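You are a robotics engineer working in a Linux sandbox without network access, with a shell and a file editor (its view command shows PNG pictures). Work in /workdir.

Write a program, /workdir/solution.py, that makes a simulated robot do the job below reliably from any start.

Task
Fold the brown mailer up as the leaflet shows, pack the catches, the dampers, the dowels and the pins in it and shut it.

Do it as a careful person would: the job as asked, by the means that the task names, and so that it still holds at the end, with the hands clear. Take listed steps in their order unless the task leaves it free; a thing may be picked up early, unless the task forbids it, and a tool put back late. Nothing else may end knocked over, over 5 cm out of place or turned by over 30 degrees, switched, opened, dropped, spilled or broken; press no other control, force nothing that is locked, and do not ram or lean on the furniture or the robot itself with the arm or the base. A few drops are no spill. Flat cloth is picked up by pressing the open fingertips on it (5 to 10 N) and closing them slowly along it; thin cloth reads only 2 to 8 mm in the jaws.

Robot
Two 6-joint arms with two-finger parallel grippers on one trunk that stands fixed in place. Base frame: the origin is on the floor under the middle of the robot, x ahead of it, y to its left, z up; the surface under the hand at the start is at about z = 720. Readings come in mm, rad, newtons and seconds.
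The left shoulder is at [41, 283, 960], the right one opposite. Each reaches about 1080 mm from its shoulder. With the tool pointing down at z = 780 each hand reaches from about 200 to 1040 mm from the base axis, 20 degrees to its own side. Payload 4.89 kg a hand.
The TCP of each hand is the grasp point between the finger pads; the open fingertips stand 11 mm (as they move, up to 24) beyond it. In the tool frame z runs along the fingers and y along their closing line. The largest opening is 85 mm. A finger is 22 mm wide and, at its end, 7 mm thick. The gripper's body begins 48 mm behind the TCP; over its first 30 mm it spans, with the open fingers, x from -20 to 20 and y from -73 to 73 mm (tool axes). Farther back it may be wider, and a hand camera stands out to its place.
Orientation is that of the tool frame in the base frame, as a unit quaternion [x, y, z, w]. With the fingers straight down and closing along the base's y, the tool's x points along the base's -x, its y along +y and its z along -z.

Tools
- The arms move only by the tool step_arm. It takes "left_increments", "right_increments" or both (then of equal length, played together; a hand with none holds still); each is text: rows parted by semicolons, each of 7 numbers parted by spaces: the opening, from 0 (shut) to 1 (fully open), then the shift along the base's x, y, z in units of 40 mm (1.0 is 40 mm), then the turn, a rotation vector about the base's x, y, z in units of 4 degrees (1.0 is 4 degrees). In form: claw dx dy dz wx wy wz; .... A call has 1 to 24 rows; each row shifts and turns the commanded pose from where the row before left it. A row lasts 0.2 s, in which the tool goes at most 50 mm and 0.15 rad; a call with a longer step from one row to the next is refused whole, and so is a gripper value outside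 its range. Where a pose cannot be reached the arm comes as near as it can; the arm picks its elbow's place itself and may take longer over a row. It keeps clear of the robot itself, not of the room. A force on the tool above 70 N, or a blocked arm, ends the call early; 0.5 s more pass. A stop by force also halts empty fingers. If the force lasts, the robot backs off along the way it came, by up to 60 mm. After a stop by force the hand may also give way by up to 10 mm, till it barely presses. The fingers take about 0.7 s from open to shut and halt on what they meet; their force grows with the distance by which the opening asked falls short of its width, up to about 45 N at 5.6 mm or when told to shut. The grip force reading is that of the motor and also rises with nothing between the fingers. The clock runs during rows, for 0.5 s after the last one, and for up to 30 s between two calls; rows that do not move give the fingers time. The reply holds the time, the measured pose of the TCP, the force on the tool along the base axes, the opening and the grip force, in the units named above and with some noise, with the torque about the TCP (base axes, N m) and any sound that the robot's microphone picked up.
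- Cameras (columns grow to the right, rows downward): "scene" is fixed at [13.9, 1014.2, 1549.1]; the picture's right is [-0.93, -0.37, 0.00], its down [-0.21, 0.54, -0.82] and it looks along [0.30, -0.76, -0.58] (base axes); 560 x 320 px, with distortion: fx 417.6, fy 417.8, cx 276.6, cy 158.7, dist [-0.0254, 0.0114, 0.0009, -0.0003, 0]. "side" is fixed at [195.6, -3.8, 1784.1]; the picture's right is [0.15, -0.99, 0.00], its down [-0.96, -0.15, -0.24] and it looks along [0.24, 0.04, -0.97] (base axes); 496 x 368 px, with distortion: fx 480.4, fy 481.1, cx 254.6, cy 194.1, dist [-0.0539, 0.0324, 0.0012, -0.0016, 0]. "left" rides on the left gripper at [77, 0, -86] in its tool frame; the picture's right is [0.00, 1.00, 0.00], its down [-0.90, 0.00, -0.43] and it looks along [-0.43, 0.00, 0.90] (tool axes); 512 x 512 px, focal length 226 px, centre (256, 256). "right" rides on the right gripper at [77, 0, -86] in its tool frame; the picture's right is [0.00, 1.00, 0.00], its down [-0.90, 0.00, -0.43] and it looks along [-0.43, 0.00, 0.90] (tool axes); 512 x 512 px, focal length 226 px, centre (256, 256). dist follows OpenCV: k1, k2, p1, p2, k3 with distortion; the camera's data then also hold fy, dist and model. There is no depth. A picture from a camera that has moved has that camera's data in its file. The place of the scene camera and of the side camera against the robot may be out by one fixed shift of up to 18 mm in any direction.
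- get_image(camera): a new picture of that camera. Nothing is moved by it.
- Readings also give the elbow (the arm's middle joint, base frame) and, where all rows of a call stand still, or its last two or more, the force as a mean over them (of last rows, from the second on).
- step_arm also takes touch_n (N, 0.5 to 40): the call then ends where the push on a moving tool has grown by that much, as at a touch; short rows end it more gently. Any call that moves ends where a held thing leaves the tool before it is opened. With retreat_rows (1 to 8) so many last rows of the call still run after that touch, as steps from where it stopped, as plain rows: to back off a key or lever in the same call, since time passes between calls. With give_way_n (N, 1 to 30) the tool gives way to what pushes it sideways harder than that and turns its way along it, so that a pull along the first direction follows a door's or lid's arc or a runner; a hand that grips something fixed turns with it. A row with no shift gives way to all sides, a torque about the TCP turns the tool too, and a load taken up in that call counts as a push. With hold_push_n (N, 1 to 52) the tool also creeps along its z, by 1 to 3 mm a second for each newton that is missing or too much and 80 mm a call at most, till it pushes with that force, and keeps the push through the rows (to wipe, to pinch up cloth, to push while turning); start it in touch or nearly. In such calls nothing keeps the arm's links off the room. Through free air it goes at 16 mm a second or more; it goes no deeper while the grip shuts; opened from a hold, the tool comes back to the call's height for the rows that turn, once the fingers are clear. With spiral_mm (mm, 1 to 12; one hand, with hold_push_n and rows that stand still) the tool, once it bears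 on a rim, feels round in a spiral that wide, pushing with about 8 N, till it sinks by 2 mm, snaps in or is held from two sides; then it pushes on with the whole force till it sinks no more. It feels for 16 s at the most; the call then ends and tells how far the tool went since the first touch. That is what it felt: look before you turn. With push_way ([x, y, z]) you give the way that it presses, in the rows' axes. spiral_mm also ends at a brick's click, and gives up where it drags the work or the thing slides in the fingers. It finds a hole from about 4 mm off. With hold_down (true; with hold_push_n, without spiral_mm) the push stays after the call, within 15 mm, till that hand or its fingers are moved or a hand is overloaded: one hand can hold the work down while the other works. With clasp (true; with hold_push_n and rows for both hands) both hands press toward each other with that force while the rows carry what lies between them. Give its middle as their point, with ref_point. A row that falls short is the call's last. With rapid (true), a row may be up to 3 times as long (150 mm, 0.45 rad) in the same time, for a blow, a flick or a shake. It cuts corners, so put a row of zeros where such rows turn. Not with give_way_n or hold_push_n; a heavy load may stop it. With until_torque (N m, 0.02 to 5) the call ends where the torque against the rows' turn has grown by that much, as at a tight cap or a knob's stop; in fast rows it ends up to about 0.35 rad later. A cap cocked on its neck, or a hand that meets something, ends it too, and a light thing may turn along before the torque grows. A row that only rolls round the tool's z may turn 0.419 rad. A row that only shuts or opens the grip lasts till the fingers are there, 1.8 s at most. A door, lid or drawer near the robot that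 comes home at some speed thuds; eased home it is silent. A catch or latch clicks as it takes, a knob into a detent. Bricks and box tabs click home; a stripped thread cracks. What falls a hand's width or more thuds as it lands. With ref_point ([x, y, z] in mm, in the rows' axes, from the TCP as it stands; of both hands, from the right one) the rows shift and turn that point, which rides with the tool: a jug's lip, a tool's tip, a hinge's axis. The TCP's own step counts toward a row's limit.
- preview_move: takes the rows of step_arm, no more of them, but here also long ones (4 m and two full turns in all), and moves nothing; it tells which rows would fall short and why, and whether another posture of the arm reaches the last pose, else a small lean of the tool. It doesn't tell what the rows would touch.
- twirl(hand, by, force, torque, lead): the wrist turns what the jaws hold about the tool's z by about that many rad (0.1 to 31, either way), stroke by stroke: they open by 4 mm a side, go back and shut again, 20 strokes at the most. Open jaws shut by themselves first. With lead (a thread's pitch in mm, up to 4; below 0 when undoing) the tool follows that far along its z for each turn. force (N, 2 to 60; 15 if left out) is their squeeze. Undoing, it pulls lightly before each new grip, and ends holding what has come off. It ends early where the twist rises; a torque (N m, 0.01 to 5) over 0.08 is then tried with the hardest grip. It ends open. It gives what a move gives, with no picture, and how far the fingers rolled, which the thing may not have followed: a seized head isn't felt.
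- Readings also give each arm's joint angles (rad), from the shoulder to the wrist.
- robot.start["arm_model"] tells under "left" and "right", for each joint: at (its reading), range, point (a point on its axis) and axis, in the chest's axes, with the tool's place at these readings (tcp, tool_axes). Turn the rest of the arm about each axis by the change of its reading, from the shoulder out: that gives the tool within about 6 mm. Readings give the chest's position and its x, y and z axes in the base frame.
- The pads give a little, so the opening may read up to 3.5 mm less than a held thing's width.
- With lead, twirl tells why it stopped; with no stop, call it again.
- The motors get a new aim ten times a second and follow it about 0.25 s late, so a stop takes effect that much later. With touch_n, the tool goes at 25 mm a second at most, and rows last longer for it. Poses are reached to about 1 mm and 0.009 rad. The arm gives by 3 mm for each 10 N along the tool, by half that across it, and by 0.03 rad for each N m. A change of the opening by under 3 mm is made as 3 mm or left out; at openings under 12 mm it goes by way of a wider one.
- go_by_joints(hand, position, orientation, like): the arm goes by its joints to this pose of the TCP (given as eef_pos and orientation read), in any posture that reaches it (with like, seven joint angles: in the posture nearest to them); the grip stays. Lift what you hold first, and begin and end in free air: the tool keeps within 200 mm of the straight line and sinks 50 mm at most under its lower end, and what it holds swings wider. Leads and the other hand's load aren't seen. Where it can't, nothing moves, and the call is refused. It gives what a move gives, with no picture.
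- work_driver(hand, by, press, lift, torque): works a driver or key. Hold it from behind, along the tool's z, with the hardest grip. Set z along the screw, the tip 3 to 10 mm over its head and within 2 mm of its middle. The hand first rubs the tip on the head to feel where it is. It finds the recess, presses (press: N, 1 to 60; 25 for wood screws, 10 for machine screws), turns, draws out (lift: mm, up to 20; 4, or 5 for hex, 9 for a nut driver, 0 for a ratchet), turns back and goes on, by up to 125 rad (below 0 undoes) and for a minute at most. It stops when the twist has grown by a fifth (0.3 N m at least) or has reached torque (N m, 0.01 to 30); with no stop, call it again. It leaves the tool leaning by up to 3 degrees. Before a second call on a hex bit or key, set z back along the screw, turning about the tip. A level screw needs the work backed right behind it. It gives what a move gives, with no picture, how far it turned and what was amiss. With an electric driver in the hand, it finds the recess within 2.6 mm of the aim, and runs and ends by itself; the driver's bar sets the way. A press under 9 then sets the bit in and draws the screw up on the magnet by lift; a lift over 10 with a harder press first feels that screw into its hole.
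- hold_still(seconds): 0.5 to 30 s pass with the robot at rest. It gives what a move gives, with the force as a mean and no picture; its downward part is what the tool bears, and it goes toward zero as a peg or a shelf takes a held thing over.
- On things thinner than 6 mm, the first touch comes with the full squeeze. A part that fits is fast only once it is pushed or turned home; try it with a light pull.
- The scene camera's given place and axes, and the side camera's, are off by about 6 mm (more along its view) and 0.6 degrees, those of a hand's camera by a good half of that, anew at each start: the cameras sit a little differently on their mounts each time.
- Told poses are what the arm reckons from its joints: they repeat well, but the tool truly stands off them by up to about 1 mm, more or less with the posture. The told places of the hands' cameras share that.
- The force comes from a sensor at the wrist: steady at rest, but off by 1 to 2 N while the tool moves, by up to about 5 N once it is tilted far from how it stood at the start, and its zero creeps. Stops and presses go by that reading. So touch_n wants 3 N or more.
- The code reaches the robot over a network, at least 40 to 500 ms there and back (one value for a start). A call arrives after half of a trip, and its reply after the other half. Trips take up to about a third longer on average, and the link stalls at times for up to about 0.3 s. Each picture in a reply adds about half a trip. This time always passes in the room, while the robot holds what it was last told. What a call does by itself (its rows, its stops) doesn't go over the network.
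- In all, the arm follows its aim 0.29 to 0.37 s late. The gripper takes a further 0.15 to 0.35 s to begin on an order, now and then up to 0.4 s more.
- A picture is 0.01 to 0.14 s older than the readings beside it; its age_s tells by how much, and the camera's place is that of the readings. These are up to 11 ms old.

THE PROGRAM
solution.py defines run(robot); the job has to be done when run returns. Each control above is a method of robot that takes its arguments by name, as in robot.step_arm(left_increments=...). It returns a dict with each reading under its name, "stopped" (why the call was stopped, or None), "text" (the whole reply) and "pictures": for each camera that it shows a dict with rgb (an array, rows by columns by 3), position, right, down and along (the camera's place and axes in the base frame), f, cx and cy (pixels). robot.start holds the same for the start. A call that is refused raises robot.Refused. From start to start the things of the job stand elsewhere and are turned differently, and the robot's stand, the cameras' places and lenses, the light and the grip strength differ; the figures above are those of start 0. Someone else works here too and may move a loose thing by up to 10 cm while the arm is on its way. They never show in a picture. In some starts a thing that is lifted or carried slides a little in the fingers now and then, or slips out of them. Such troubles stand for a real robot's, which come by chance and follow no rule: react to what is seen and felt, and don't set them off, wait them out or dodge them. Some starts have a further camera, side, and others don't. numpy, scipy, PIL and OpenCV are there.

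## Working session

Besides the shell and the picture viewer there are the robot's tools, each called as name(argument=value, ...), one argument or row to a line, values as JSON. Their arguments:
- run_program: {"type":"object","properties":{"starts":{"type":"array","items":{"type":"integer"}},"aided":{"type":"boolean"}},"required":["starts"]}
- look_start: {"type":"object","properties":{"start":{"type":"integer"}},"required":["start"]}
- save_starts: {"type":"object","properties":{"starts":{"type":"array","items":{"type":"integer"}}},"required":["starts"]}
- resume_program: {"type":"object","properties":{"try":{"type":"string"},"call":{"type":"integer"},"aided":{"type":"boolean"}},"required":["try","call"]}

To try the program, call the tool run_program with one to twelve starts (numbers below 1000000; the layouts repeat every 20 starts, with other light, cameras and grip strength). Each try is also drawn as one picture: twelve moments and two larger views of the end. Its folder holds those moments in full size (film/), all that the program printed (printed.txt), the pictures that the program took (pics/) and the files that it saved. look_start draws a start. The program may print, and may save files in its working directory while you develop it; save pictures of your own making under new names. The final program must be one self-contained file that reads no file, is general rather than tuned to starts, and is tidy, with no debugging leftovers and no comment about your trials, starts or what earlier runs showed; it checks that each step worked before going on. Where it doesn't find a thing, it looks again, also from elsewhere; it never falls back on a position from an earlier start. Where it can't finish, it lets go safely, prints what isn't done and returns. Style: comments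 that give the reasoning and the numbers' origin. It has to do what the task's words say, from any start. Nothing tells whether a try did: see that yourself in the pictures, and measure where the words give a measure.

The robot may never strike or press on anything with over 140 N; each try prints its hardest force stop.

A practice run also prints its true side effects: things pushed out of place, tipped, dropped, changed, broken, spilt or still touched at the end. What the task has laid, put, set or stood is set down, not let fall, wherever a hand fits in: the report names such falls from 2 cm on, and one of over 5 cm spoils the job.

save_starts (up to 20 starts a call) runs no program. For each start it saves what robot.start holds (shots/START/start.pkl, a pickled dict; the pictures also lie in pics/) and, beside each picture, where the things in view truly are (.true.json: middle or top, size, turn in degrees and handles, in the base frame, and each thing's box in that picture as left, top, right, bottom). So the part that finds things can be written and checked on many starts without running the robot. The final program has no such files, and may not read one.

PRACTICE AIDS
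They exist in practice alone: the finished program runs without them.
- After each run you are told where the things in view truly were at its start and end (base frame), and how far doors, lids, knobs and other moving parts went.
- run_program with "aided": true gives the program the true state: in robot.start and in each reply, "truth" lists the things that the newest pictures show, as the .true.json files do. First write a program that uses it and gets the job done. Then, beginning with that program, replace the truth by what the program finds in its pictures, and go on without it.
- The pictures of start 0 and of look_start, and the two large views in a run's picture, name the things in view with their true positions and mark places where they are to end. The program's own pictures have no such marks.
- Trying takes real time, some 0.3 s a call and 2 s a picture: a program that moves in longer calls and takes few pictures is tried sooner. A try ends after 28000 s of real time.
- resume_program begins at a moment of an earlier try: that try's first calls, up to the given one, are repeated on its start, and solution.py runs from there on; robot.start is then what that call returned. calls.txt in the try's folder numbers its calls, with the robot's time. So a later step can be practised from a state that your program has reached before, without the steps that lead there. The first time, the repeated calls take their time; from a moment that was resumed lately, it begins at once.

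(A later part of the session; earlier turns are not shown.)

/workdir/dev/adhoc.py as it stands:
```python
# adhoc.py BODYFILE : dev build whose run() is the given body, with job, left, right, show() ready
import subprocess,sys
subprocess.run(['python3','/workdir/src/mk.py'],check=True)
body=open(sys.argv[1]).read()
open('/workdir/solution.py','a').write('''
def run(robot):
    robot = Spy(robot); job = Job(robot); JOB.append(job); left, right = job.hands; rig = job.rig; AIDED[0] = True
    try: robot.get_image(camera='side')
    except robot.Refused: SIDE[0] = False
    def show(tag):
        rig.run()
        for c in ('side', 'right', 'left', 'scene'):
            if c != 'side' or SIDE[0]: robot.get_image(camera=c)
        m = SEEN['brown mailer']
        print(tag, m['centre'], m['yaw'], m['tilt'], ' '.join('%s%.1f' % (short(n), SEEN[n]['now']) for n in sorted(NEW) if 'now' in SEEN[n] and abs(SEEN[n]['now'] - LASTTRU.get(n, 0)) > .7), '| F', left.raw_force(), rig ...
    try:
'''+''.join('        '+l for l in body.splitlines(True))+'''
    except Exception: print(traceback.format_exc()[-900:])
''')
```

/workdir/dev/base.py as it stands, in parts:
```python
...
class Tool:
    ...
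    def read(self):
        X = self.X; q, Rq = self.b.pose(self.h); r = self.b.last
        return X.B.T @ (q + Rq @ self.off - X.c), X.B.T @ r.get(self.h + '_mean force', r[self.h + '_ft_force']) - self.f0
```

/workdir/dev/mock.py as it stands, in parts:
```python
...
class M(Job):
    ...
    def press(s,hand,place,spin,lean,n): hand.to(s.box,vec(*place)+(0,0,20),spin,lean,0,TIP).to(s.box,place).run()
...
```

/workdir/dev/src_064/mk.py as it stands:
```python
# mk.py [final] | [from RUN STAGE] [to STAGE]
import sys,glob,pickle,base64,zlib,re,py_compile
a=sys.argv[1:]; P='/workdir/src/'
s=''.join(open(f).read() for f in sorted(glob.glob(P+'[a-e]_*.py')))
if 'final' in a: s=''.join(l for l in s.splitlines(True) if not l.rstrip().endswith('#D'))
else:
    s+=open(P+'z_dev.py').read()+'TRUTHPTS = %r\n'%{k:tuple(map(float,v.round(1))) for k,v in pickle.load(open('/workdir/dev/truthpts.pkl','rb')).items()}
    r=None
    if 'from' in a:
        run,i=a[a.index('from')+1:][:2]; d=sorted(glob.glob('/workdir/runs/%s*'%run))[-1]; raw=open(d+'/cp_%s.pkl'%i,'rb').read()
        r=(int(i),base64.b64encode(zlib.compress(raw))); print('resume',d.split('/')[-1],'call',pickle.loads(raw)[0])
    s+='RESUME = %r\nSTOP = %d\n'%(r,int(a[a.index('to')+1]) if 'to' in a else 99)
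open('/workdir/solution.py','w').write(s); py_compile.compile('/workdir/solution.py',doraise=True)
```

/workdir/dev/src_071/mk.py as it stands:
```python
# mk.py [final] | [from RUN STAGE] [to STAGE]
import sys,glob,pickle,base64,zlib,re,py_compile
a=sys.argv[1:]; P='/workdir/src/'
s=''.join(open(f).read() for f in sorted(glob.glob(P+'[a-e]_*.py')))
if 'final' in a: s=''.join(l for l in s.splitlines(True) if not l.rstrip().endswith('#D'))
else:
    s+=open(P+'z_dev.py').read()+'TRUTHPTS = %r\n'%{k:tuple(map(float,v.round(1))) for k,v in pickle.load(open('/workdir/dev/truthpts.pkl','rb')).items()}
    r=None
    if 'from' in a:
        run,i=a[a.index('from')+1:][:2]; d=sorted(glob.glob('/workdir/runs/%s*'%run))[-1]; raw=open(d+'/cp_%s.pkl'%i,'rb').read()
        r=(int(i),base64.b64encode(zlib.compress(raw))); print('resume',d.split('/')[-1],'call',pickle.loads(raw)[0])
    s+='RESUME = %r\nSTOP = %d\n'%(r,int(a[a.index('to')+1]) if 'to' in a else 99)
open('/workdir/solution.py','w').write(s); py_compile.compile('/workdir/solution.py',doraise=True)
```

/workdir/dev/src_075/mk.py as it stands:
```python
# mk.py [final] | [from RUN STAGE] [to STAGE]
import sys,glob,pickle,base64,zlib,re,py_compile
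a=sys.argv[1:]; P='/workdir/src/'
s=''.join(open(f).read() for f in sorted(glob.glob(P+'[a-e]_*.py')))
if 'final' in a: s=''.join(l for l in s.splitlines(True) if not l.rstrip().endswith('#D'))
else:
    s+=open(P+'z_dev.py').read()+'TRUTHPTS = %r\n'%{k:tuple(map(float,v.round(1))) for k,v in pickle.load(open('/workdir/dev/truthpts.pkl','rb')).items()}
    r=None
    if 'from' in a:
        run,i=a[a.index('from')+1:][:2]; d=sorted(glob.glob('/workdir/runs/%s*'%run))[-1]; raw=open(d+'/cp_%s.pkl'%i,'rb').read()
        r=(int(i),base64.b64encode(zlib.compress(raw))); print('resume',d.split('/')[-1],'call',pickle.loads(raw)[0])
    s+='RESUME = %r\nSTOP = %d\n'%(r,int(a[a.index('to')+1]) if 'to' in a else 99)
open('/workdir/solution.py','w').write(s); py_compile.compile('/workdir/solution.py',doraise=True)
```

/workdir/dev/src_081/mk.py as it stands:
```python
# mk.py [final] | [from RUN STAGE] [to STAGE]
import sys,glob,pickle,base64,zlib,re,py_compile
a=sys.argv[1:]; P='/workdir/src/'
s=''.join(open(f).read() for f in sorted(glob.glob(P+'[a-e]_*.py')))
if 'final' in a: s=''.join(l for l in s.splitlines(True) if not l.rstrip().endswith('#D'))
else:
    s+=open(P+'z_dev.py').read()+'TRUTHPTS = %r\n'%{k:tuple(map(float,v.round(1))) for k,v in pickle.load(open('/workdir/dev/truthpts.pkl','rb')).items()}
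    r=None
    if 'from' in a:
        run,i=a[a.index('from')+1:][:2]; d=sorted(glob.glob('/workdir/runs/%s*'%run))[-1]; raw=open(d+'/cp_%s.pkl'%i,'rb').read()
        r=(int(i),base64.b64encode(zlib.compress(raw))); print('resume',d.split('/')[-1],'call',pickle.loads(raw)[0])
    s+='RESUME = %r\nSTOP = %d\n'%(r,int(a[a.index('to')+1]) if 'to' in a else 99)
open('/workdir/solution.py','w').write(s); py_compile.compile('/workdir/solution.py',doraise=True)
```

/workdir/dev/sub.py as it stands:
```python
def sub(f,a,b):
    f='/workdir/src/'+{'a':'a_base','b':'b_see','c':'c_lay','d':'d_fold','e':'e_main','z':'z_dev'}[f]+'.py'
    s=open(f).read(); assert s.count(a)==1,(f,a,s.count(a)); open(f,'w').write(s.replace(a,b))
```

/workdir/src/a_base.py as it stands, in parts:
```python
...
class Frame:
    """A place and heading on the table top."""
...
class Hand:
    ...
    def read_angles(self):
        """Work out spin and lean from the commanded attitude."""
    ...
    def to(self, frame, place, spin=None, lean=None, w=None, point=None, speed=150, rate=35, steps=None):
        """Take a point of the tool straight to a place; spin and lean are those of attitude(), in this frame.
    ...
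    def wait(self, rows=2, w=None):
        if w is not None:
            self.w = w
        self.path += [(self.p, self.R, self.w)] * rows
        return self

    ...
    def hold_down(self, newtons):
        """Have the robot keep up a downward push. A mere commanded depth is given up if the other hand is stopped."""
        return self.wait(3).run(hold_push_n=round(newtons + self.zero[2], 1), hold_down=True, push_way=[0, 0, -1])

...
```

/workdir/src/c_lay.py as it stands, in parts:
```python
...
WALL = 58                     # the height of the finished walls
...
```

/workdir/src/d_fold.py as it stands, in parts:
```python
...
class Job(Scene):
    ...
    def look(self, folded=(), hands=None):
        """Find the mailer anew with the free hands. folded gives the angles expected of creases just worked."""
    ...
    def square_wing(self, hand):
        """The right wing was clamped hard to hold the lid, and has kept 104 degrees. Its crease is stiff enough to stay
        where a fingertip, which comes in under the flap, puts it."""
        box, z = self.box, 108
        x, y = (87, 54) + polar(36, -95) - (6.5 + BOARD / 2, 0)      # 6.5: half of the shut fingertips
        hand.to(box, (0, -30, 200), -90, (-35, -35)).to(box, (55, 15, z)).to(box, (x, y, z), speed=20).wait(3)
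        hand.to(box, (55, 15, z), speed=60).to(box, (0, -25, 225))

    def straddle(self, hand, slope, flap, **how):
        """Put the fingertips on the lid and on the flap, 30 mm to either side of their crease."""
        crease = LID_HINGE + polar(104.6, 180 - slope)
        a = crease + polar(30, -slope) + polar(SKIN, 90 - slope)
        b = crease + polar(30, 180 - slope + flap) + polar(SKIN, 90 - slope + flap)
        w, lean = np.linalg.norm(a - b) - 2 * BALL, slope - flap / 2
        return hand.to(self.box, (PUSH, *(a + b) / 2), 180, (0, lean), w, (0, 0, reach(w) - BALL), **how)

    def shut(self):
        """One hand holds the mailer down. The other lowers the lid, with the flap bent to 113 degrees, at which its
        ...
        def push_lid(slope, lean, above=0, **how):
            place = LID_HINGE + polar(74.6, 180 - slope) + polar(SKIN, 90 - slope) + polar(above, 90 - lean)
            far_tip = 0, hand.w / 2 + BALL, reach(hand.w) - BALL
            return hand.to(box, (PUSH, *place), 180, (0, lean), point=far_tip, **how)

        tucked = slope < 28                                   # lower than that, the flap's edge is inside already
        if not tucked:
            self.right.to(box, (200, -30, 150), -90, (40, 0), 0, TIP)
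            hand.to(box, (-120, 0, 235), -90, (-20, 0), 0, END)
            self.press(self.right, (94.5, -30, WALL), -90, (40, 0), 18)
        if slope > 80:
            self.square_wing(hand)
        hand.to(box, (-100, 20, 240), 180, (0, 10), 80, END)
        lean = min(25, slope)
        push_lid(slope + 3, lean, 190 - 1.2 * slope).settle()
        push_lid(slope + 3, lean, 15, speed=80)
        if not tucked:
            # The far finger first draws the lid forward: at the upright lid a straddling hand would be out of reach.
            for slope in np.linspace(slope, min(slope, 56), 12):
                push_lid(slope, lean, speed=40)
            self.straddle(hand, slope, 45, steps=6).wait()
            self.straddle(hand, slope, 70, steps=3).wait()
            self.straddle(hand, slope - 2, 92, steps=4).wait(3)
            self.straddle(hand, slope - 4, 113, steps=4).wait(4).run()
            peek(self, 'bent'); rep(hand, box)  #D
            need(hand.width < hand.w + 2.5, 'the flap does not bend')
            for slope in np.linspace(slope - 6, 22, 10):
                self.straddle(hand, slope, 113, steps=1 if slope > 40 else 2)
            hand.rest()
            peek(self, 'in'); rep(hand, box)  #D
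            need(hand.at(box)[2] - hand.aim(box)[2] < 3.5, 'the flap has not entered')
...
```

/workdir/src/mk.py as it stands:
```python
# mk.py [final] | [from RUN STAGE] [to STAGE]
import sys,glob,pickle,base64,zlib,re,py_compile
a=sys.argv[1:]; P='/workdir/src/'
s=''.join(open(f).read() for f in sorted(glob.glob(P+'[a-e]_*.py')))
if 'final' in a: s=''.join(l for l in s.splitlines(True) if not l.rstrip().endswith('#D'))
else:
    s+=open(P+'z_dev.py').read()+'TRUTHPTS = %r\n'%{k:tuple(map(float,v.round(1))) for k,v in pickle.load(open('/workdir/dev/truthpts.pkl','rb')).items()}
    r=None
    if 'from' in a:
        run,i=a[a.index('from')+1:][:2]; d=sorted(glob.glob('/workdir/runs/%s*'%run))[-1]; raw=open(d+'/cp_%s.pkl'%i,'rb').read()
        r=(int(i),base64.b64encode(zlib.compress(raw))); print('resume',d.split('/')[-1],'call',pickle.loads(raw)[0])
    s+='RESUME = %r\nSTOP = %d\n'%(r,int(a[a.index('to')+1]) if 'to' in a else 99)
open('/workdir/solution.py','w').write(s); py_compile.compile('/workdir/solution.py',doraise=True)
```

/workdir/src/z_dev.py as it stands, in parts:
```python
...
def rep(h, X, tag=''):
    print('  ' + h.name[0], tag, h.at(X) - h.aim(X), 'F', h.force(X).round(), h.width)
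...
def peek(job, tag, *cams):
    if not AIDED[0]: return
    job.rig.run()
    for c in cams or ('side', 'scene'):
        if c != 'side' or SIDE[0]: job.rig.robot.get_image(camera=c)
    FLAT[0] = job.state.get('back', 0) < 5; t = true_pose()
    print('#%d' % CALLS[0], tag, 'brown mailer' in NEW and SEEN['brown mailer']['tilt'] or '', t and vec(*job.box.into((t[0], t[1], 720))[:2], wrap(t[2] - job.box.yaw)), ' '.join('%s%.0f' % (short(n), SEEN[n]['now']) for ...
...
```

```bash
cd /workdir; cp dev/final_081.py solution.py; cat dev/sub.py; cat dev/mock.py | head -120; cat src/log.sh; ls runs | tail -25
```

```text
def sub(f,a,b):
    f='/workdir/src/'+{'a':'a_base','b':'b_see','c':'c_lay','d':'d_fold','e':'e_main','z':'z_dev'}[f]+'.py'
    s=open(f).read(); assert s.count(a)==1,(f,a,s.count(a)); open(f,'w').write(s.replace(a,b))
# offline kinematic check of the whole job: python3 dev/mock.py NSEEDS [layouts...]
import pickle,glob,sys,os,types,collections
os.environ['OMP_NUM_THREADS']=os.environ['OPENBLAS_NUM_THREADS']='1'
S=''.join(l for f in sorted(glob.glob(os.environ.get('SRC','/workdir/src')+'/[a-e]_*.py')) for l in open(f) if not l.rstrip().endswith('#D'))
exec(S)
np.set_printoptions(suppress=True,precision=1,linewidth=200)
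LAY=pickle.load(open('/workdir/dev/layouts.pkl','rb'))
def rod(a,t):
    K=np.array([(0,-a[2],a[1]),(a[2],0,-a[0]),(-a[1],a[0],0)]); return np.eye(3)+math.sin(t)*K+(1-math.cos(t))*K@K
class Arm:
    def __init__(s,m):
        k=[0,1,3,4,5,6]; s.at=np.array(m['at'])[k]; s.q=s.at.copy(); s.rng=np.array(m['range'])[k]
        s.pt=np.array(m['point'])[k]+(0,0,960); s.ax=np.array(m['axis'])[k]; s.ax/=np.linalg.norm(s.ax,axis=1)[:,None]
        s.tcp=np.array(m['tcp'])+(0,0,960); s.R0=Rotation.from_matrix(np.array(m['tool_axes']).T).as_matrix()
    def fk(s,q):
        R=np.eye(3); t=np.zeros(3); P=[];A=[]
        for p,a,d in zip(s.pt,s.ax,q-s.at):
            P.append(R@p+t); A.append(R@a); Q=rod(a,d); t=t+R@(p-Q@p); R=R@Q
        return R@s.tcp+t,R@s.R0,np.array(P),np.array(A)
    def ik(s,p,R):
        q=s.q.copy()
        for i in range(25):
            x,X,P,A=s.fk(q); e=np.r_[p-x,300*cv2.Rodrigues(R@X.T)[0][:,0]]
            if np.abs(e).max()<.3: break
            J=np.vstack([np.cross(A,x-P).T,300*A.T]); q+=np.clip(np.linalg.solve(J.T@J+np.eye(6)*20,J.T@e),-.3,.3)
        else: return 'no ik',None
        m=np.minimum(q-s.rng[:,0],s.rng[:,1]-q)
        if m.min()<0: return 'joint %d'%(m.argmin()+1),None
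        s.q=q; s.P=P; return None,m
def segd(a,b,c,d):
    t=np.linspace(0,1,8)[:,None]; return np.linalg.norm((a+t*(b-a))[:,None]-(c+t*(d-c))[None],axis=2).min()
class Fake:
    class Refused(Exception): pass
    def __init__(s,n):
        st=pickle.load(open('/workdir/shots/%d/start.pkl'%n,'rb')); s.arm={h:Arm(st['arm_model'][h]) for h in('left','right')}
        s.pose={h:(vec(*st[h+'_eef_pos']),Rotation.from_quat(st[h+'_orientation']).as_matrix()) for h in s.arm}; s.w={h:85 for h in s.arm}
        s.start=s.reply(''); s.low={}; s.stage=''; s.job=None; s.rows=0
        for h in s.arm: s.arm[h].ik(*s.pose[h])
    def mark(s,k,v):
        if v<s.low.get(k,(1e9,))[0]: s.low[k]=(round(float(v),1),s.stage)
    def reply(s,text):
        r=dict(text=text,stopped=None)
        for h,(p,R) in s.pose.items(): r.update({h+'_eef_pos':p,h+'_orientation':Rotation.from_matrix(R).as_quat(),h+'_width':s.w[h],h+'_ft_force':(0,0,0),h+'_grasp_force':0})
        return r
    def step_arm(s,**k):
        rows={h:[vec(*map(float,r.split())) for r in k[h+'_increments'].split(';')] for h in s.arm if h+'_increments' in k}
        for i in range(len(next(iter(rows.values())))):
            s.rows+=1; moved=False
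            for h in rows:
                r=rows[h][i]; p,R=s.pose[h]; s.w[h]=r[0]*85
                if not r[1:].any(): continue
                if np.linalg.norm(r[1:4])*40>50 or np.linalg.norm(r[4:])*4>8.59: raise s.Refused('long row %s'%r)
                p=p+40*r[1:4]; R=Rotation.from_rotvec(r[4:]*4,degrees=True).as_matrix()@R; moved=True
                why,m=s.arm[h].ik(p,R); rad=math.dist((p-242*R[:,2])[:2],(60,420 if h=='left' else -420))
                if not why and rad<285: why='body'
                if why: s.why='%s %s at %s'%(h,why,p.round()); return s.reply('out of reach')
                s.pose[h]=p,R; s.mark('roll',math.degrees(m[5])); s.mark('joint',math.degrees(m[:5].min())); s.mark('rad',rad); s.mark('tipx',(p+24*R[:,2])[0])
                if s.job.table and s.rows%2:
                    mid,ra=map(np.array,zip(*balls(sum(hand_rods(s.w[h]),[]),p,R))); lo=mid[:,2]-ra<985
                    if lo.any(): s.mark('leaf',(s.job.table.gap(mid)-ra)[lo].min())
            if moved and s.rows%2:
                (p,R),(q,Q)=s.pose.values(); s.mark('hands',segd(p-130*R[:,2],p-300*R[:,2],q-130*Q[:,2],q-300*Q[:,2]))
                for (x,X),a in zip(((q,Q),(p,R)),s.arm.values()) if s.stage=='lay' else (): s.mark('arms',min(segd(x-50*X[:,2],x-300*X[:,2],a.P[i],a.P[i+1]) for i in (2,3,4)))
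        return s.reply('')
real_need=need
def need(c,why):
    if not c and any(k in str(why) for k in('reach','cannot get','no free','does not come to its')): raise Snag(why)
def fit(shape,state,*a,**k): return state,None
def agreement(t): return 1
def lid_angle(*a): return 90
Rig.shoot=lambda s,*h:[]
class M(Job):
    def survey(s):
        s.overlook(450,220,0); s.overlook(560,190,-90,20,300); s.overlook(640,220,90); s.choose_bench()
    def review(s): s.overlook(max(s.table.front+190,450),250,90)
    def spot(s,c):
        c.base=s.base_at(c); return s.hover(c)
    def recognise(s,shots,state,folded): s.state=dict(state); return True
    def press(s,hand,place,spin,lean,n): hand.to(s.box,vec(*place)+(0,0,20),spin,lean,0,TIP).to(s.box,place).run()
    holds=staticmethod(lambda h,c:True)
    def put_in(s,hand,c):
        Job.put_in(s,hand,c); c.state=Frame(*s.box.out((*c.slot,0))[:2],s.box.yaw).state
def shove(job,rng,which):
    for _ in range(200):
        d=polar(rng.uniform(30,100),rng.uniform(0,360)); t=rng.uniform(-25,25)
        thing=job.state if which==4 else job.cartons[which].state; old=dict(thing)
        thing.update(x=old['x']+d[0],y=old['y']+d[1],yaw=old['yaw']+t)
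        out=[o for o in MAILER.outlines(job.state)]; H=np.vstack(out); P=np.array([c.frame.origin for c in job.cartons if not c.base]); T=job.table
        ok=T.gap(H[H[:,2]<725]).min()>3 and job.box.origin[0]>T.front+60 and (which!=4 or H[:,0].min()>T.front-30)
        if len(P): ok=ok and distances(P[:,:2],out).min()>42 and T.gap(P).min()>42 and P[:,0].min()>T.front+42 and P[:,1].max()<T.left-42 and P[:,1].min()>T.right+42 and min([math.dist(a,b) for i,a in enumerate(P) for b in P[:i]]+[99])>80
        if ok: return (which,d.round(),round(t))
        thing.update(old)
def trial(a):
    n,seed=a; L=LAY[n]; rng=np.random.default_rng(seed*20+n); robot=Fake(n); job=robot.job=M(robot); left,right=job.hands
    T=job.table=object.__new__(Table); T.front,T.left,T.right=L['tab'][:3]; T.leaflet=Frame(*(vec(*L['tab'][3:])+(seed>0)*rng.normal(0,(2,10,1))))
    job.state=Frame(*(vec(*L['m'])+(seed>0)*rng.normal(0,.5,3))).state
    for c,p in zip(job.cartons,L['c']): c.state=Frame(*p).state
    steps=[('survey',job.survey),('lay',job.lay_out),('back',job.fold_back),('earsL',partial(job.fold_ears,left)),('earsR',partial(job.fold_ears,right)),('raiseR',partial(job.raise_side,right)),('raiseL',partial(job.raise_side,left)),('lockR',partial(job.lock_side,right)),('lockL',partial(job.lock_side,left)),*[('pack'+c.name,partial(job.pack,c)) for c in job.cartons],('lid',job.fold_lid),('shut',job.shut)]
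    when=rng.choice([0,0,0,9,13]); which=rng.choice([0,1,2,3,4,4,4]) if when<13 else 4; did=None; snags=[]
    for k,(name,f) in enumerate(steps[:int(os.environ.get('TO',99))]):
        robot.stage=name
        if k==12 and seed%3==2:
            c=Carton('x',50,30,(0,1),None); sg=rng.choice([-1,1]); c.state=Frame(*job.box.out((sg*150,0,0))[:2],0).state; job.make_room(job.hands[int(sg>0)],c)
        if seed and k==when: did=(k,shove(job,rng,which))
        for t in range(5):
            try:
                if t: job.recover()
                f(); break
            except (Snag,Fake.Refused,StopIteration,ValueError,IndexError) as e: snags.append('%s: %r %s'%(name,e,getattr(robot,'why','') if 'reach' in str(e) else ''))
        else: return n,seed,did,False,snags,robot.low,robot.rows
    return n,seed,did,True,snags,robot.low,robot.rows
if __name__=='__main__':
    import multiprocessing as mp
    seeds=eval(sys.argv[1]); seeds=range(seeds) if isinstance(seeds,int) else seeds
    jobs=[(n,s) for s in seeds for n in (list(map(int,sys.argv[2:])) or range(20))]; bad=0; low={}
    for n,s,did,ok,snags,lo,rows in mp.Pool().imap(trial,jobs):
        bad+=not ok
        if snags: print(n,s,did,'OK' if ok else 'FAIL',len(snags),snags[0][:130],flush=True)
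        for k,v in lo.items(): low.setdefault(k,[]).append((*v,n,s))
    print('failed',bad,'of',len(jobs))
# log.sh [RUN-prefix] [v|from-stage] : logs of the last (or given) run; without v only what is unusual
r=${1:-$(ls /workdir/runs | tail -1 | cut -d_ -f1)}
for d in /workdir/runs/${r}*; do echo "--- $(basename $d)"; sed -E 's/\.0?([], ])/\1/g; s/([^ ])  +/\1 /g; s/\[ +/[/g' $d/log.txt | cut -c1-190 | if [ "$2" = v ]; then cat; elif [ -n "$2" ]; then sed -n "/^== $2 /,\$p"; else grep -vE "^  [lr] |^== |left the tool|click, click|^grip|^sag|^shows .* (1|0.[5-9])|touch|ag (0\.[89]|1)|^park|^stroke|^table|^bench| q (0\.[7-9]|1)|^\[.*\[\]|^\[.* 12 ?\] 0$|rock 2[123] |^SNAG$|deeper .*RWT(9[5-9]|10)|clamp .*IW1[01]|bent .*TF1(0[89]|1)| in .*L6"; fi; done
084_start153
084_start154
084_start155
084_start156
084_start157
085_start141
086_start141
087_start141
088_start141
089_start141
090_start150
091_start150
092_start150
093_start150
094_start152
095_start61
096_start150
097_start150
098_start150
099_start150
100_start150
101_start150
102_start150
103_start150
104_start150
```

```bash
cd /workdir; cat > /tmp/e.py <<'E'
exec(open('/workdir/dev/sub.py').read())
sub('d','''        hand.to(box, (0, -30, 200), -90, (-35, -35)).to(box, (55, 15, z)).to(box, (x, y, z), speed=20).wait(3)
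        hand.to(box, (55, 15, z), speed=60).to(box, (0, -25, 225))
''','''        hand.to(box, (0, -30, 200), -90, (-35, -35)).to(box, (55, 15, z)).to(box, (x, y, z), speed=20).wait(3)
        hand.to(box, (55, 15, z), speed=60).to(box, (25, -25, z + 12)).to(box, (0, -35, 225))
''')
sub('d','''            self.press(self.right, (94.5, -30, WALL), -90, (40, 0), 18)
''','''            self.press(self.right, (94.5, -30, WALL), -90, (40, 0), 18)
            self.right.hold_down(18)
''')
sub('d','''            for slope in np.linspace(slope, min(slope, 56), 12):
                push_lid(slope, lean, speed=40)
            self.straddle(hand, slope, 45, steps=6).wait()
            self.straddle(hand, slope, 70, steps=3).wait()
''','''            # The near finger rises meanwhile, so as to come down on the flap's face and not on its edge.
            drawn = min(slope, 56)
            for slope, lean in np.linspace((slope, lean), (drawn, drawn - 12), 12):
                push_lid(slope, lean, speed=40)
            self.straddle(hand, slope, 25, steps=4).wait(3)
            self.straddle(hand, slope, 45, steps=3).wait()
            self.straddle(hand, slope, 70, steps=3).wait()
            peek(self, '70'); rep(hand, box); rep(self.right, box)  #D
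''')
E
python3 /tmp/e.py; time python3 dev/mock.py 3; cat runs/089_start141/log.txt | head -30; grep -n "" runs/084_start141/calls.txt | sed -n 246,256p | cut -c1-160
```

```text
failed 0 of 60
roll [(16.4, 'lay', 16, 2), (20.5, 'lay', 18, 1), (21.5, 'lay', 18, 0), (21.6, 'lay', 18, 2), (29.6, 'lay', 6, 0), (30.1, 'lay', 6, 1), (30.7, 'lay', 6, 2)]
joint [(1.4, 'lay', 5, 2), (8.9, 'lay', 0, 0), (8.9, 'lay', 0, 1), (8.9, 'lay', 0, 2), (11.6, 'lay', 9, 0), (11.6, 'lay', 9, 1), (12.0, 'earsL', 3, 0)]
rad [(304.3, 'shut', 0, 2), (304.3, 'shut', 3, 2), (304.3, 'shut', 6, 2), (304.3, 'shut', 14, 2), (304.3, 'shut', 17, 2), (306.5, 'lay', 9, 1), (306.6, 'lay', 9, 0)]
tipx [(287.8, 'back', 0, 0), (287.8, 'back', 0, 1), (287.8, 'back', 0, 2), (290.8, 'lay', 3, 2), (291.0, 'lay', 19, 2), (291.8, 'lay', 3, 0), (291.9, 'lay', 3, 1)]
hands [(160.2, 'lockR', 0, 0), (160.2, 'lockR', 1, 0), (160.2, 'lockR', 1, 1), (160.2, 'lockR', 1, 2), (160.2, 'lockR', 2, 1), (160.2, 'lockR', 3, 2), (160.2, 'lockR', 4, 0)]
arms [(246.4, 'lay', 3, 2), (247.5, 'lay', 3, 0), (249.9, 'lay', 3, 1), (259.5, 'lay', 5, 1), (268.2, 'lay', 8, 0), (268.5, 'lay', 8, 2), (268.8, 'lay', 2, 1)]
leaf [(15.8, 'packpins', 0, 0), (20.2, 'packpins', 0, 1), (20.6, 'packdampers', 1, 2), (21.5, 'packcatches', 6, 1), (22.6, 'packdampers', 1, 0), (25.0, 'packcatches', 10, 1), (25.1, 'packcatches', 10, 0)]
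eef_pos [526.8, -45.3, 956.9] [445.9, -110.6, 796.4]
width 80.3 0.0
grasp_force 0.0 35.7
ft_force [-1.0, 1.2, 0.0] [-3.2, -4.7, 11.4]
[]
back wall 89; front wall 90; left inner wall 86; left lid wing 94; left wall top 93; lid 9; right inner wall 93; right lid wing 91; right outer wall 90; right wall top 86; tuck flap 57;
([465.0, 1.0, 721.0], -89.0, 0)
246:246 702.3 s step_arm
247:247 702.4 s get_image
248:248 705.6 s step_arm
249:249 709.9 s step_arm
250:250 712.1 s step_arm
251:251 712.3 s get_image
252:252 712.5 s get_image
253:253 716.0 s step_arm
254:254 719.0 s step_arm
255:255 720.7 s step_arm
256:256 726.3 s step_arm
real	1m6.005s
user	2m9.651s
sys	0m0.144s
```

```bash
cd /workdir; cat > /tmp/c.py <<'E'
right.w = 0; left.w = 0
for h in job.hands: h.angles[0] = 180; h.read_angles()
job.state = dict(x=486., y=0., yaw=-90., back=88, front=90, lid=0, flap=55)
job.state.update({(n, s): 90 for s in (1, -1) for n in ('outer', 'top', 'inner', 'front ear', 'back ear')})
job.stand = Frame(486, 0, -90); job.locked = {1, -1}
job.look({('wing', -1): 95, ('wing', 1): 100, 'flap': 55})
show('begin')
job.shut(); show("shut")
E
python3 dev/adhoc.py /tmp/c.py
```

```text
(no output)
```

resume_program(
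  try="084_start141",
  call=252,
  aided=true,
)

```text
start 141: the program ran to its end; ended at 777 s after 39 calls; force stops 0; side effects: none; picture: runs/105_start141/film.png
truly, at the start (base frame, mm): brown mailer middle [507.0, -3.0, 721.0], turned -88.0 degrees; catches middle [620.0, 397.0, 729.0], turned 134.0 degrees; brown mailer inside top [511.0, -3.0, 723.0], turned -88.0 degrees; dampers middle [739.0, 194.0, 729.0], turned -147.0 degrees; dowels middle [759.0, -211.0, 729.0], turned 106.0 degrees; pins middle [666.0, -372.0, 729.0], turned 55.0 degrees; brown mailer right inner wall middle [512.0, -190.0, 721.0], turned to 0.0 degrees (shut 90.0, open 0.0); brown mailer right lid wing middle [672.0, -105.0, 721.0], turned to 0.0 degrees (shut 90.0, open 0.0); brown mailer right back ear middle [591.0, -119.0, 721.0], turned to 0.0 degrees (shut 90.0, open 0.0); brown mailer right wall top middle [512.0, -159.0, 721.0], turned to 0.0 degrees (shut 90.0, open 0.0); brown mailer left inner wall middle [501.0, 184.0, 721.0], turned to 0.0 degrees (shut 90.0, open 0.0); brown mailer right outer wall middle [511.0, -129.0, 721.0], turned to -0.0 degrees (shut 90.0, open 0.0); brown mailer left wall top middle [502.0, 154.0, 721.0], turned to 0.0 degrees (shut 90.0, open 0.0); brown mailer left back ear middle [584.0, 118.0, 721.0], turned to 0.0 degrees (shut 90.0, open 0.0); brown mailer left lid wing middle [666.0, 109.0, 721.0], turned to 0.0 degrees (shut 90.0, open 0.0); brown mailer left outer wall middle [503.0, 123.0, 721.0], turned to -0.0 degrees (shut 90.0, open 0.0)
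truly, at the end (base frame, mm): brown mailer middle [484.0, 2.0, 721.0], turned -90.0 degrees; brown mailer left wall top middle [484.0, 97.0, 776.0], turned to 93.4 degrees (shut 90.0, open 0.0); brown mailer right wall top middle [485.0, -93.0, 777.0], turned to 86.1 degrees (shut 90.0, open 0.0); brown mailer left outer wall middle [484.0, 101.0, 749.0], turned to 89.5 degrees (shut 90.0, open 0.0); brown mailer right outer wall middle [485.0, -96.0, 749.0], turned to 89.5 degrees (shut 90.0, open 0.0); brown mailer left lid wing middle [484.0, 88.0, 755.0], turned to 94.4 degrees (shut 90.0, open 0.0); brown mailer right lid wing middle [484.0, -84.0, 755.0], turned to 91.5 degrees (shut 90.0, open 0.0); brown mailer right inner wall middle [485.0, -89.0, 750.0], turned to 93.2 degrees (shut 90.0, open 0.0); brown mailer left inner wall middle [484.0, 94.0, 749.0], turned to 85.8 degrees (shut 90.0, open 0.0); brown mailer lid middle [484.0, 2.0, 775.0], turned to 90.1 degrees (shut 90.0, open 0.0); brown mailer back wall middle [538.0, 2.0, 749.0], turned to 91.3 degrees (shut 90.0, open 0.0); brown mailer tuck flap middle [433.0, 2.0, 750.0], turned to 89.5 degrees (shut 90.0, open 0.0); brown mailer front wall middle [430.0, 2.0, 749.0], turned to 89.1 degrees (shut 90.0, open 0.0); mailer leaflet middle [919.0, 98.0, 853.0], turned -84.0 degrees
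truly, parts that move: brown mailer right inner wall turns from 90 (shut) to 0 (open) degrees: 0 at the start, 0 to 107.1 on the way, 93.2 at the end; brown mailer right lid wing turns from 90 (shut) to 0 (open) degrees: 0 at the start, 0 to 172 on the way, 91.5 at the end; brown mailer right back ear turns from 90 (shut) to 0 (open) degrees: 0 at the start, -0.1 to 162.6 on the way, 89.5 at the end; brown mailer right wall top turns from 90 (shut) to 0 (open) degrees: 0 at the start, 0 to 97.4 on the way, 86.1 at the end; brown mailer left inner wall turns from 90 (shut) to 0 (open) degrees: 0 at the start, 0 to 110.5 on the way, 85.8 at the end; brown mailer right outer wall turns from 90 (shut) to 0 (open) degrees: -0 at the start, -0.3 to 90.5 on the way, 89.5 at the end; brown mailer left wall top turns from 90 (shut) to 0 (open) degrees: 0 at the start, 0 to 94 on the way, 93.4 at the end; brown mailer left back ear turns from 90 (shut) to 0 (open) degrees: 0 at the start, 0 to 160.7 on the way, 89.5 at the end
```

```bash
cd /workdir; cat $(ls -d runs/* | tail -1)/log.txt
```

```text
#4 look [484.8  -2.  -90. ] ag 0.97 [ 2.3 -1.1 -0.1] Ba89 Fl41 Lw102 Rw101 | LBE90 LLW94 LOW90 LWT93 RBE90 RIW93 RLW97 ROW90 RWT86 TF43
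begin [486.0, 0.0, 721.0] -90.0 0  | F [-0.6  0.1 -0.2] [-3.3 -1.1 -3.1] 0.0 0.0
  r press [-0.1  0.9  5.7] F [-1.  0. 17.] 0.0
#21 70  [-4.  -1.9  0.8] BW91 FW90 L32 RFE90 RLW92 TF71
  l  [-0.1  0.9  1. ] F [-1.  0.  2.] 48.8
  r  [1.1 0.4 2.9] F [ 6. -1. 17.] 0.0
#24 bent  [-4.3 -1.8  0.6] L36 TF115
  l  [-0.3 -0.4  2.4] F [-0. -3.  5.] 34.1
#27 in  [-4.3 -1.8  0.6] L65
  l  [ 0.  -0.7  2. ] F [ 1. -3.  4.] 34.8
#30 free  [-4.8  0.2  0.6] 
  l  [-0.4  0.4  1. ] F [-1. -1.  3.] 35.2
  l shut [-0.3  0.9  1.2] F [-0.  1.  3.] 33.7
#35 look [482.8   0.2 -89.9] ag 0.98 [ 1.9 -1.4 -0.2] Li83 Fl82 | LFE90 LIW86 L90 TF90
lid 90.5
shut [484.0, 2.0, 721.0] -90.0 0  | F [ 0.1 -0.1 -0.2] [-3.5 -0.8 -2.8] 0.0 0.0
```

```bash
cd /workdir; cat > /tmp/e.py <<'E'
exec(open('/workdir/dev/sub.py').read())
sub('d','''            self.right.hold_down(18)
''','''            peek(self, 'pressed')  #D
            self.right.hold_down(18)
            peek(self, 'held'); rep(self.right, box)  #D
''')
sub('d','''        lean = min(25, slope)
''','''        peek(self, 'squared'); rep(self.right, box)  #D
        lean = min(25, slope)
''')
sub('d','''            self.straddle(hand, slope, 25, steps=4).wait(3)
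''','''            peek(self, 'drawn'); rep(hand, box); rep(self.right, box)  #D
            self.straddle(hand, slope, 25, steps=4).wait(3)
''')
E
python3 /tmp/e.py;  python3 dev/adhoc.py /tmp/c.py
```

```text
(no output)
```

resume_program(
  try="084_start141",
  call=252,
  aided=true,
)

```text
start 141: the program ran to its end; ended at 779 s after 47 calls; force stops 0; side effects: none; picture: runs/106_start141/film.png
truly, at the start (base frame, mm): brown mailer middle [507.0, -3.0, 721.0], turned -88.0 degrees; catches middle [620.0, 397.0, 729.0], turned 134.0 degrees; brown mailer inside top [511.0, -3.0, 723.0], turned -88.0 degrees; dampers middle [739.0, 194.0, 729.0], turned -147.0 degrees; dowels middle [759.0, -211.0, 729.0], turned 106.0 degrees; pins middle [666.0, -372.0, 729.0], turned 55.0 degrees; brown mailer right inner wall middle [512.0, -190.0, 721.0], turned to 0.0 degrees (shut 90.0, open 0.0); brown mailer right lid wing middle [672.0, -105.0, 721.0], turned to 0.0 degrees (shut 90.0, open 0.0); brown mailer right back ear middle [591.0, -119.0, 721.0], turned to 0.0 degrees (shut 90.0, open 0.0); brown mailer right wall top middle [512.0, -159.0, 721.0], turned to 0.0 degrees (shut 90.0, open 0.0); brown mailer left inner wall middle [501.0, 184.0, 721.0], turned to 0.0 degrees (shut 90.0, open 0.0); brown mailer right outer wall middle [511.0, -129.0, 721.0], turned to -0.0 degrees (shut 90.0, open 0.0); brown mailer left wall top middle [502.0, 154.0, 721.0], turned to 0.0 degrees (shut 90.0, open 0.0); brown mailer left back ear middle [584.0, 118.0, 721.0], turned to 0.0 degrees (shut 90.0, open 0.0); brown mailer left lid wing middle [666.0, 109.0, 721.0], turned to 0.0 degrees (shut 90.0, open 0.0); brown mailer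 left outer wall middle [503.0, 123.0, 721.0], turned to -0.0 degrees (shut 90.0, open 0.0)
truly, at the end (base frame, mm): brown mailer middle [485.0, 3.0, 721.0], turned -90.0 degrees; brown mailer left wall top middle [484.0, 99.0, 776.0], turned to 93.4 degrees (shut 90.0, open 0.0); brown mailer right wall top middle [485.0, -92.0, 777.0], turned to 86.1 degrees (shut 90.0, open 0.0); brown mailer left outer wall middle [484.0, 102.0, 749.0], turned to 89.5 degrees (shut 90.0, open 0.0); brown mailer right outer wall middle [485.0, -95.0, 749.0], turned to 89.5 degrees (shut 90.0, open 0.0); brown mailer left lid wing middle [485.0, 89.0, 755.0], turned to 94.4 degrees (shut 90.0, open 0.0); brown mailer left inner wall middle [484.0, 95.0, 749.0], turned to 85.9 degrees (shut 90.0, open 0.0); brown mailer right lid wing middle [485.0, -83.0, 755.0], turned to 92.6 degrees (shut 90.0, open 0.0); brown mailer right inner wall middle [485.0, -88.0, 750.0], turned to 93.2 degrees (shut 90.0, open 0.0); brown mailer lid middle [485.0, 3.0, 775.0], turned to 90.6 degrees (shut 90.0, open 0.0); brown mailer back wall middle [538.0, 4.0, 749.0], turned to 91.3 degrees (shut 90.0, open 0.0); brown mailer tuck flap middle [433.0, 3.0, 749.0], turned to 89.0 degrees (shut 90.0, open 0.0); brown mailer front wall middle [430.0, 3.0, 749.0], turned to 89.1 degrees (shut 90.0, open 0.0); mailer leaflet middle [919.0, 98.0, 853.0], turned -84.0 degrees
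truly, parts that move: brown mailer right inner wall turns from 90 (shut) to 0 (open) degrees: 0 at the start, 0 to 93.2 on the way, 93.2 at the end; brown mailer right lid wing turns from 90 (shut) to 0 (open) degrees: 0 at the start, 0 to 97.2 on the way, 92.6 at the end; brown mailer right back ear turns from 90 (shut) to 0 (open) degrees: 0 at the start, 0 to 90 on the way, 89.5 at the end; brown mailer right wall top turns from 90 (shut) to 0 (open) degrees: 0 at the start, 0 to 86.1 on the way, 86.1 at the end; brown mailer left inner wall turns from 90 (shut) to 0 (open) degrees: 0 at the start, 0 to 85.9 on the way, 85.9 at the end; brown mailer right outer wall turns from 90 (shut) to 0 (open) degrees: -0 at the start, -0 to 90.5 on the way, 89.5 at the end; brown mailer left wall top turns from 90 (shut) to 0 (open) degrees: 0 at the start, 0 to 93.4 on the way, 93.4 at the end; brown mailer left back ear turns from 90 (shut) to 0 (open) degrees: 0 at the start, 0 to 89.5 on the way, 89.5 at the end
```

```bash
cd /workdir; cat $(ls -d runs/* | tail -1)/log.txt
```

```text
#4 look [484.8  -1.9 -90. ] ag 0.98 [ 2.2 -1.  -0.1] Ba89 Fl41 Lw102 Rw103 | LBE90 LLW94 LOW90 LWT93 RBE90 RIW93 RLW97 ROW90 RWT86 TF43
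begin [486.0, 0.0, 721.0] -90.0 0  | F [-0.7 -0.  -0.4] [-3.3 -1.1 -3.1] 0.0 0.0
  r press [-0.2  0.2  5.4] F [-1. -0. 17.] 0.0
#14 pressed  [-2.   1.1 -0. ] BW90 FW90 RFE90
#17 held  [-2.   1.1 -0. ] 
  r  [-0.2  0.2  5.4] F [-1.  0. 17.] 0.0
#22 squared  [-2.   1.1 -0. ] RLW93
  r  [0.1 0.3 5. ] F [ 1. -1. 18.] 0.0
#26 drawn  [-4.  -0.9  0.8] BW91 L29
  l  [-0.8  1.7  1. ] F [-1.  3.  1.] 81.2
  r  [ 1.3 -0.   2.7] F [ 5. -0. 17.] 0.0
#29 70  [-5.  -1.8  1.1] L32 TF70
  l  [0.3 0.2 0.3] F [-1.  1.  1.] 49.5
  r  [ 2.1 -0.1  1.7] F [ 7. -1. 17.] 0.0
#32 bent  [-5.2 -0.8  0.6] L37 TF114
  l  [ 0.2 -0.6  1.7] F [ 0. -4.  5.] 34.8
#35 in  [-5.5 -0.8  0.5] L66
  l  [ 0.1 -1.   1. ] F [ 1. -3.  4.] 35.6
#38 free  [-6.   1.1  0.8] 
  l  [-0.3 -0.3  0.3] F [-1. -2.  3.] 36.1
  l shut [0.  0.4 0.4] F [-1. -0.  3.] 33.7
#43 look [483.2   1.4 -89.9] ag 0.97 [ 2.  -1.6 -0.3] Li83 Fl82 | LFE90 LIW86 L91 TF89
lid 90.5
shut [485.0, 3.0, 721.0] -90.0 0  | F [-0.8  0.1  0.1] [-3.2 -0.9 -3.1] 0.0 0.0
```

```bash
cd /workdir; for f in runs/0[6-9]*/log.txt; do if grep -q "^== 14" $f; then echo "$f $(sed -n '/^== 14/,$p' $f | grep -c 'left the tool') $(sed -n '/^== 14/,$p' $f | grep -E ' (bent|in|free) ' | grep -oE '\[[^]]*\]' | tr -d '\n' | tr -s ' ')"; fi; done | tail -30; head -5 runs/084_start141/calls.txt; ls runs/084_start141
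```

```text
runs/060_start30/log.txt 0 [ 0.6 -0.7 0.3][ 0.6 -0.7 0.3]
runs/061_start24/log.txt 0 [-0.3 1.5 0.8][-0.3 1.5 0.8]
runs/061_start26/log.txt 1 [-0.9 -0.4 0.5][-0.9 -0.4 0.5]
runs/061_start30/log.txt 1 [ 0.9 -0.6 0.1][ 0.9 -0.6 0.1]
runs/061_start31/log.txt 0 [-0.3 1.1 0.8][-0.3 1.1 0.8]
runs/061_start39/log.txt 0 [-0.5 -0.5 0.3][-0.5 -0.5 0.3]
runs/062_start22/log.txt 0 [-1. -2.9 0.9][-1. -2.9 0.9]
runs/062_start24/log.txt 0 [-0.2 1. 0.8][-0.2 1. 0.8]
runs/062_start26/log.txt 0 [-1.7 -1.5 1. ][-1.7 -1.5 1. ]
runs/062_start33/log.txt 0 [-0.5 -0.7 0.5][-0.8 -0.6 0.3]
runs/062_start37/log.txt 0 [-1.4 1.2 0.6][-1.4 1.2 0.6]
runs/063_start36/log.txt 0 [ 0.1 0.8 -0. ][ 0.1 0.8 -0. ]
runs/064_start40/log.txt 1 [-0.6 -0.8 0.9][-0.6 0.1 0.5]
runs/064_start41/log.txt 1 [-0.7 1.8 0.2][-1.7 2.7 -0.1]
runs/064_start43/log.txt 0 [0.2 0.4 0.3][0.2 0.4 0.3]
runs/064_start45/log.txt 1 [-0.9 0.8 0.4][-1.2 0.8 0.4]
runs/064_start46/log.txt 0 [-0.6 -1.1 0.3][-0.8 -1. 0.1]
runs/064_start49/log.txt 0 [-0.7 -0.6 0.2][-0.7 -0.6 0.2]
runs/064_start50/log.txt 0 [ 1.1 -0.5 1. ][ 1.1 -0.5 1. ]
runs/064_start58/log.txt 0 [-0.3 -0.6 0.5][-0.3 -0.6 0.5]
runs/071_start61/log.txt 0 [-1.4 1. 0.3][-1.4 1. 0.3]
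runs/071_start63/log.txt 0 [ 0.3 -0.7 0.4][0.3 0.1 0. ]
runs/071_start64/log.txt 1 [0.1 0.1 0.6][0.1 0.1 0.6]
runs/071_start65/log.txt 1 [-0.9 0.6 0.3][-0.6 0.6 0.3]
runs/071_start66/log.txt 0 [ 0.1 -0.7 0.6][ 0.1 -0.7 0.6]
runs/071_start69/log.txt 0 [0.2 0.1 0.4][0.2 0.2 0.7]
runs/073_start66/log.txt 1 [ 0.1 -0.7 0.6][-0.2 -0.8 0.9]
runs/074_start66/log.txt 1 [ 0.1 -0.7 0.6][0.1 0.2 0.3]
runs/077_start119/log.txt 0 [-0.1 0.2 0.5][-0.1 0.2 0.5]
runs/078_start119/log.txt 0 [0.6 0.2 0.5][0.6 0.2 0.5][0.4 5.1 0.8]
1 2.7 s step_arm
2 2.9 s get_image
3 3.1 s get_image
4 7.8 s step_arm
5 8.0 s get_image
calls.txt
film
film.png
pics
printed.txt
solution.py
```

```bash
cd /workdir; for r in 061_start26 061_start30 064_start40 064_start41 064_start45 071_start64 071_start65; do echo $r; sed -n '/^== 14/,$p' runs/$r/log.txt | grep -B2 -A1 'left the tool' | cut -c1-130; done
```

```text
061_start26
#282 in  [-0.9 -0.4  0.5] L66
  l  [-1.  -0.7  1.2] F [ 1. -2.  4.] 36.0
NOTE #283 ['r6 (left hand): the held thing left the tool]
  l shut [0.  0.2 0.1] F [-0.  0.  3.] 34.8
061_start30
#269 in  [ 0.9 -0.6  0.1] L65
  l  [-0.3 -0.3  1.5] F [ 2. -3.  2.] 36.0
NOTE #270 ['r7 (left hand): the held thing left the tool]
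  l shut [ 0.2  0.2 -0.2] F [-0.  1.  3.] 35.5
064_start40
#282 in  [-0.6  0.1  0.5] L66
  l  [-1.1 -1.1  1.2] F [ 1. -3.  2.] 35.9
NOTE #283 ['r6 (left hand): the held thing left the tool]
  l shut [0.1 0.2 0.2] F [0. 1. 3.] 34.8
064_start41
== 14 shutting the lid at call 237
  r press [-0.4  1.5  4.7] F [-2. -1. 16.] 0.0
NOTE #243 ['r21 (left hand): the held thing left the tool]
#246 bent  [-0.7  1.8  0.2] BW91 L37 TF112
064_start45
== 14 shutting the lid at call 289
  r press [-1.1  1.7  5.8] F [-1. -1. 18.] 0.0
NOTE #296 ['r21 (left hand): the held thing left the tool]
#299 bent  [-0.9  0.8  0.4] BW91 L37 TF112
071_start64
#302 in  [0.1 0.1 0.6] L66
  l  [-0.3 -1.5  0.9] F [ 0. -3.  4.] 36.0
NOTE #303 ['r5 (left hand): the held thing left the tool]
  l shut [-0.4  0.5  0.5] F [-1.  1.  2.] 34.8
071_start65
#310 in  [-0.6  0.6  0.3] L66 TF114
  l  [-0.5  0.2  0.1] F [-1. -1.  3.] 35.5
NOTE #311 ['r6 (left hand): the held thing left the tool]
  l shut [-0.   0.3  1. ] F [0. 1. 2.] 33.5
```

```bash
cd /workdir; cat > /tmp/e.py <<'E'
exec(open('/workdir/dev/sub.py').read())
sub('d','''            peek(self, 'pressed')  #D
            self.right.hold_down(18)
            peek(self, 'held'); rep(self.right, box)  #D
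''','')
sub('d','''        peek(self, 'squared'); rep(self.right, box)  #D
''','')
E
python3 /tmp/e.py;  python3 dev/adhoc.py /tmp/c.py
```

```text
(no output)
```

resume_program(
  try="084_start141",
  call=252,
  aided=true,
)

```text
start 141: the program ran to its end; ended at 732 s after 15 calls; force stops 0; side effects: none; picture: runs/107_start141/film.png
truly, at the start (base frame, mm): brown mailer middle [507.0, -3.0, 721.0], turned -88.0 degrees; catches middle [620.0, 397.0, 729.0], turned 134.0 degrees; brown mailer inside top [511.0, -3.0, 723.0], turned -88.0 degrees; dampers middle [739.0, 194.0, 729.0], turned -147.0 degrees; dowels middle [759.0, -211.0, 729.0], turned 106.0 degrees; pins middle [666.0, -372.0, 729.0], turned 55.0 degrees; brown mailer right inner wall middle [512.0, -190.0, 721.0], turned to 0.0 degrees (shut 90.0, open 0.0); brown mailer right lid wing middle [672.0, -105.0, 721.0], turned to 0.0 degrees (shut 90.0, open 0.0); brown mailer right back ear middle [591.0, -119.0, 721.0], turned to 0.0 degrees (shut 90.0, open 0.0); brown mailer right wall top middle [512.0, -159.0, 721.0], turned to 0.0 degrees (shut 90.0, open 0.0); brown mailer left inner wall middle [501.0, 184.0, 721.0], turned to 0.0 degrees (shut 90.0, open 0.0); brown mailer right outer wall middle [511.0, -129.0, 721.0], turned to -0.0 degrees (shut 90.0, open 0.0); brown mailer left wall top middle [502.0, 154.0, 721.0], turned to 0.0 degrees (shut 90.0, open 0.0); brown mailer left back ear middle [584.0, 118.0, 721.0], turned to 0.0 degrees (shut 90.0, open 0.0); brown mailer left lid wing middle [666.0, 109.0, 721.0], turned to 0.0 degrees (shut 90.0, open 0.0); brown mailer left outer wall middle [503.0, 123.0, 721.0], turned to -0.0 degrees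 (shut 90.0, open 0.0)
truly, at the end (base frame, mm): brown mailer middle [487.0, 8.0, 721.0], turned -91.0 degrees; catches middle [477.0, 44.0, 732.0], turned 91.0 degrees; brown mailer inside top [491.0, 8.0, 723.0], turned -91.0 degrees; dampers middle [522.0, 41.0, 732.0], turned -91.0 degrees; dowels middle [476.0, -33.0, 732.0], turned 88.0 degrees; pins middle [515.0, -37.0, 732.0], turned 91.0 degrees; brown mailer right front ear middle [455.0, -87.0, 748.0], turned to 89.5 degrees (shut 90.0, open 0.0); brown mailer right wall top middle [485.0, -87.0, 777.0], turned to 86.0 degrees (shut 90.0, open 0.0); brown mailer right outer wall middle [485.0, -91.0, 749.0], turned to 89.5 degrees (shut 90.0, open 0.0); brown mailer right inner wall middle [485.0, -83.0, 750.0], turned to 93.2 degrees (shut 90.0, open 0.0); brown mailer right back ear middle [516.0, -88.0, 748.0], turned to 89.5 degrees (shut 90.0, open 0.0); brown mailer right lid wing middle [520.0, -77.0, 830.0], turned to 97.2 degrees (shut 90.0, open 0.0); brown mailer front wall middle [433.0, 9.0, 749.0], turned to 90.1 degrees (shut 90.0, open 0.0); brown mailer tuck flap middle [526.0, 7.0, 899.0], turned to 43.2 degrees (shut 90.0, open 0.0); brown mailer back wall middle [541.0, 7.0, 749.0], turned to 89.5 degrees (shut 90.0, open 0.0); brown mailer lid middle [542.0, 7.0, 829.0], turned to -0.1 degrees (shut 90.0, open 0.0)
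truly, parts that move: brown mailer right inner wall turns from 90 (shut) to 0 (open) degrees: 0 at the start, 0 to 93.2 on the way, 93.2 at the end; brown mailer right lid wing turns from 90 (shut) to 0 (open) degrees: 0 at the start, 0 to 97.2 on the way, 97.2 at the end; brown mailer right back ear turns from 90 (shut) to 0 (open) degrees: 0 at the start, 0 to 90 on the way, 89.5 at the end; brown mailer right wall top turns from 90 (shut) to 0 (open) degrees: 0 at the start, 0 to 86 on the way, 86 at the end; brown mailer left inner wall turns from 90 (shut) to 0 (open) degrees: 0 at the start, 0 to 85.8 on the way, 85.8 at the end; brown mailer right outer wall turns from 90 (shut) to 0 (open) degrees: -0 at the start, -0 to 90.4 on the way, 89.5 at the end; brown mailer left wall top turns from 90 (shut) to 0 (open) degrees: 0 at the start, 0 to 93.4 on the way, 93.4 at the end; brown mailer left back ear turns from 90 (shut) to 0 (open) degrees: 0 at the start, 0 to 89.5 on the way, 89.5 at the end
```

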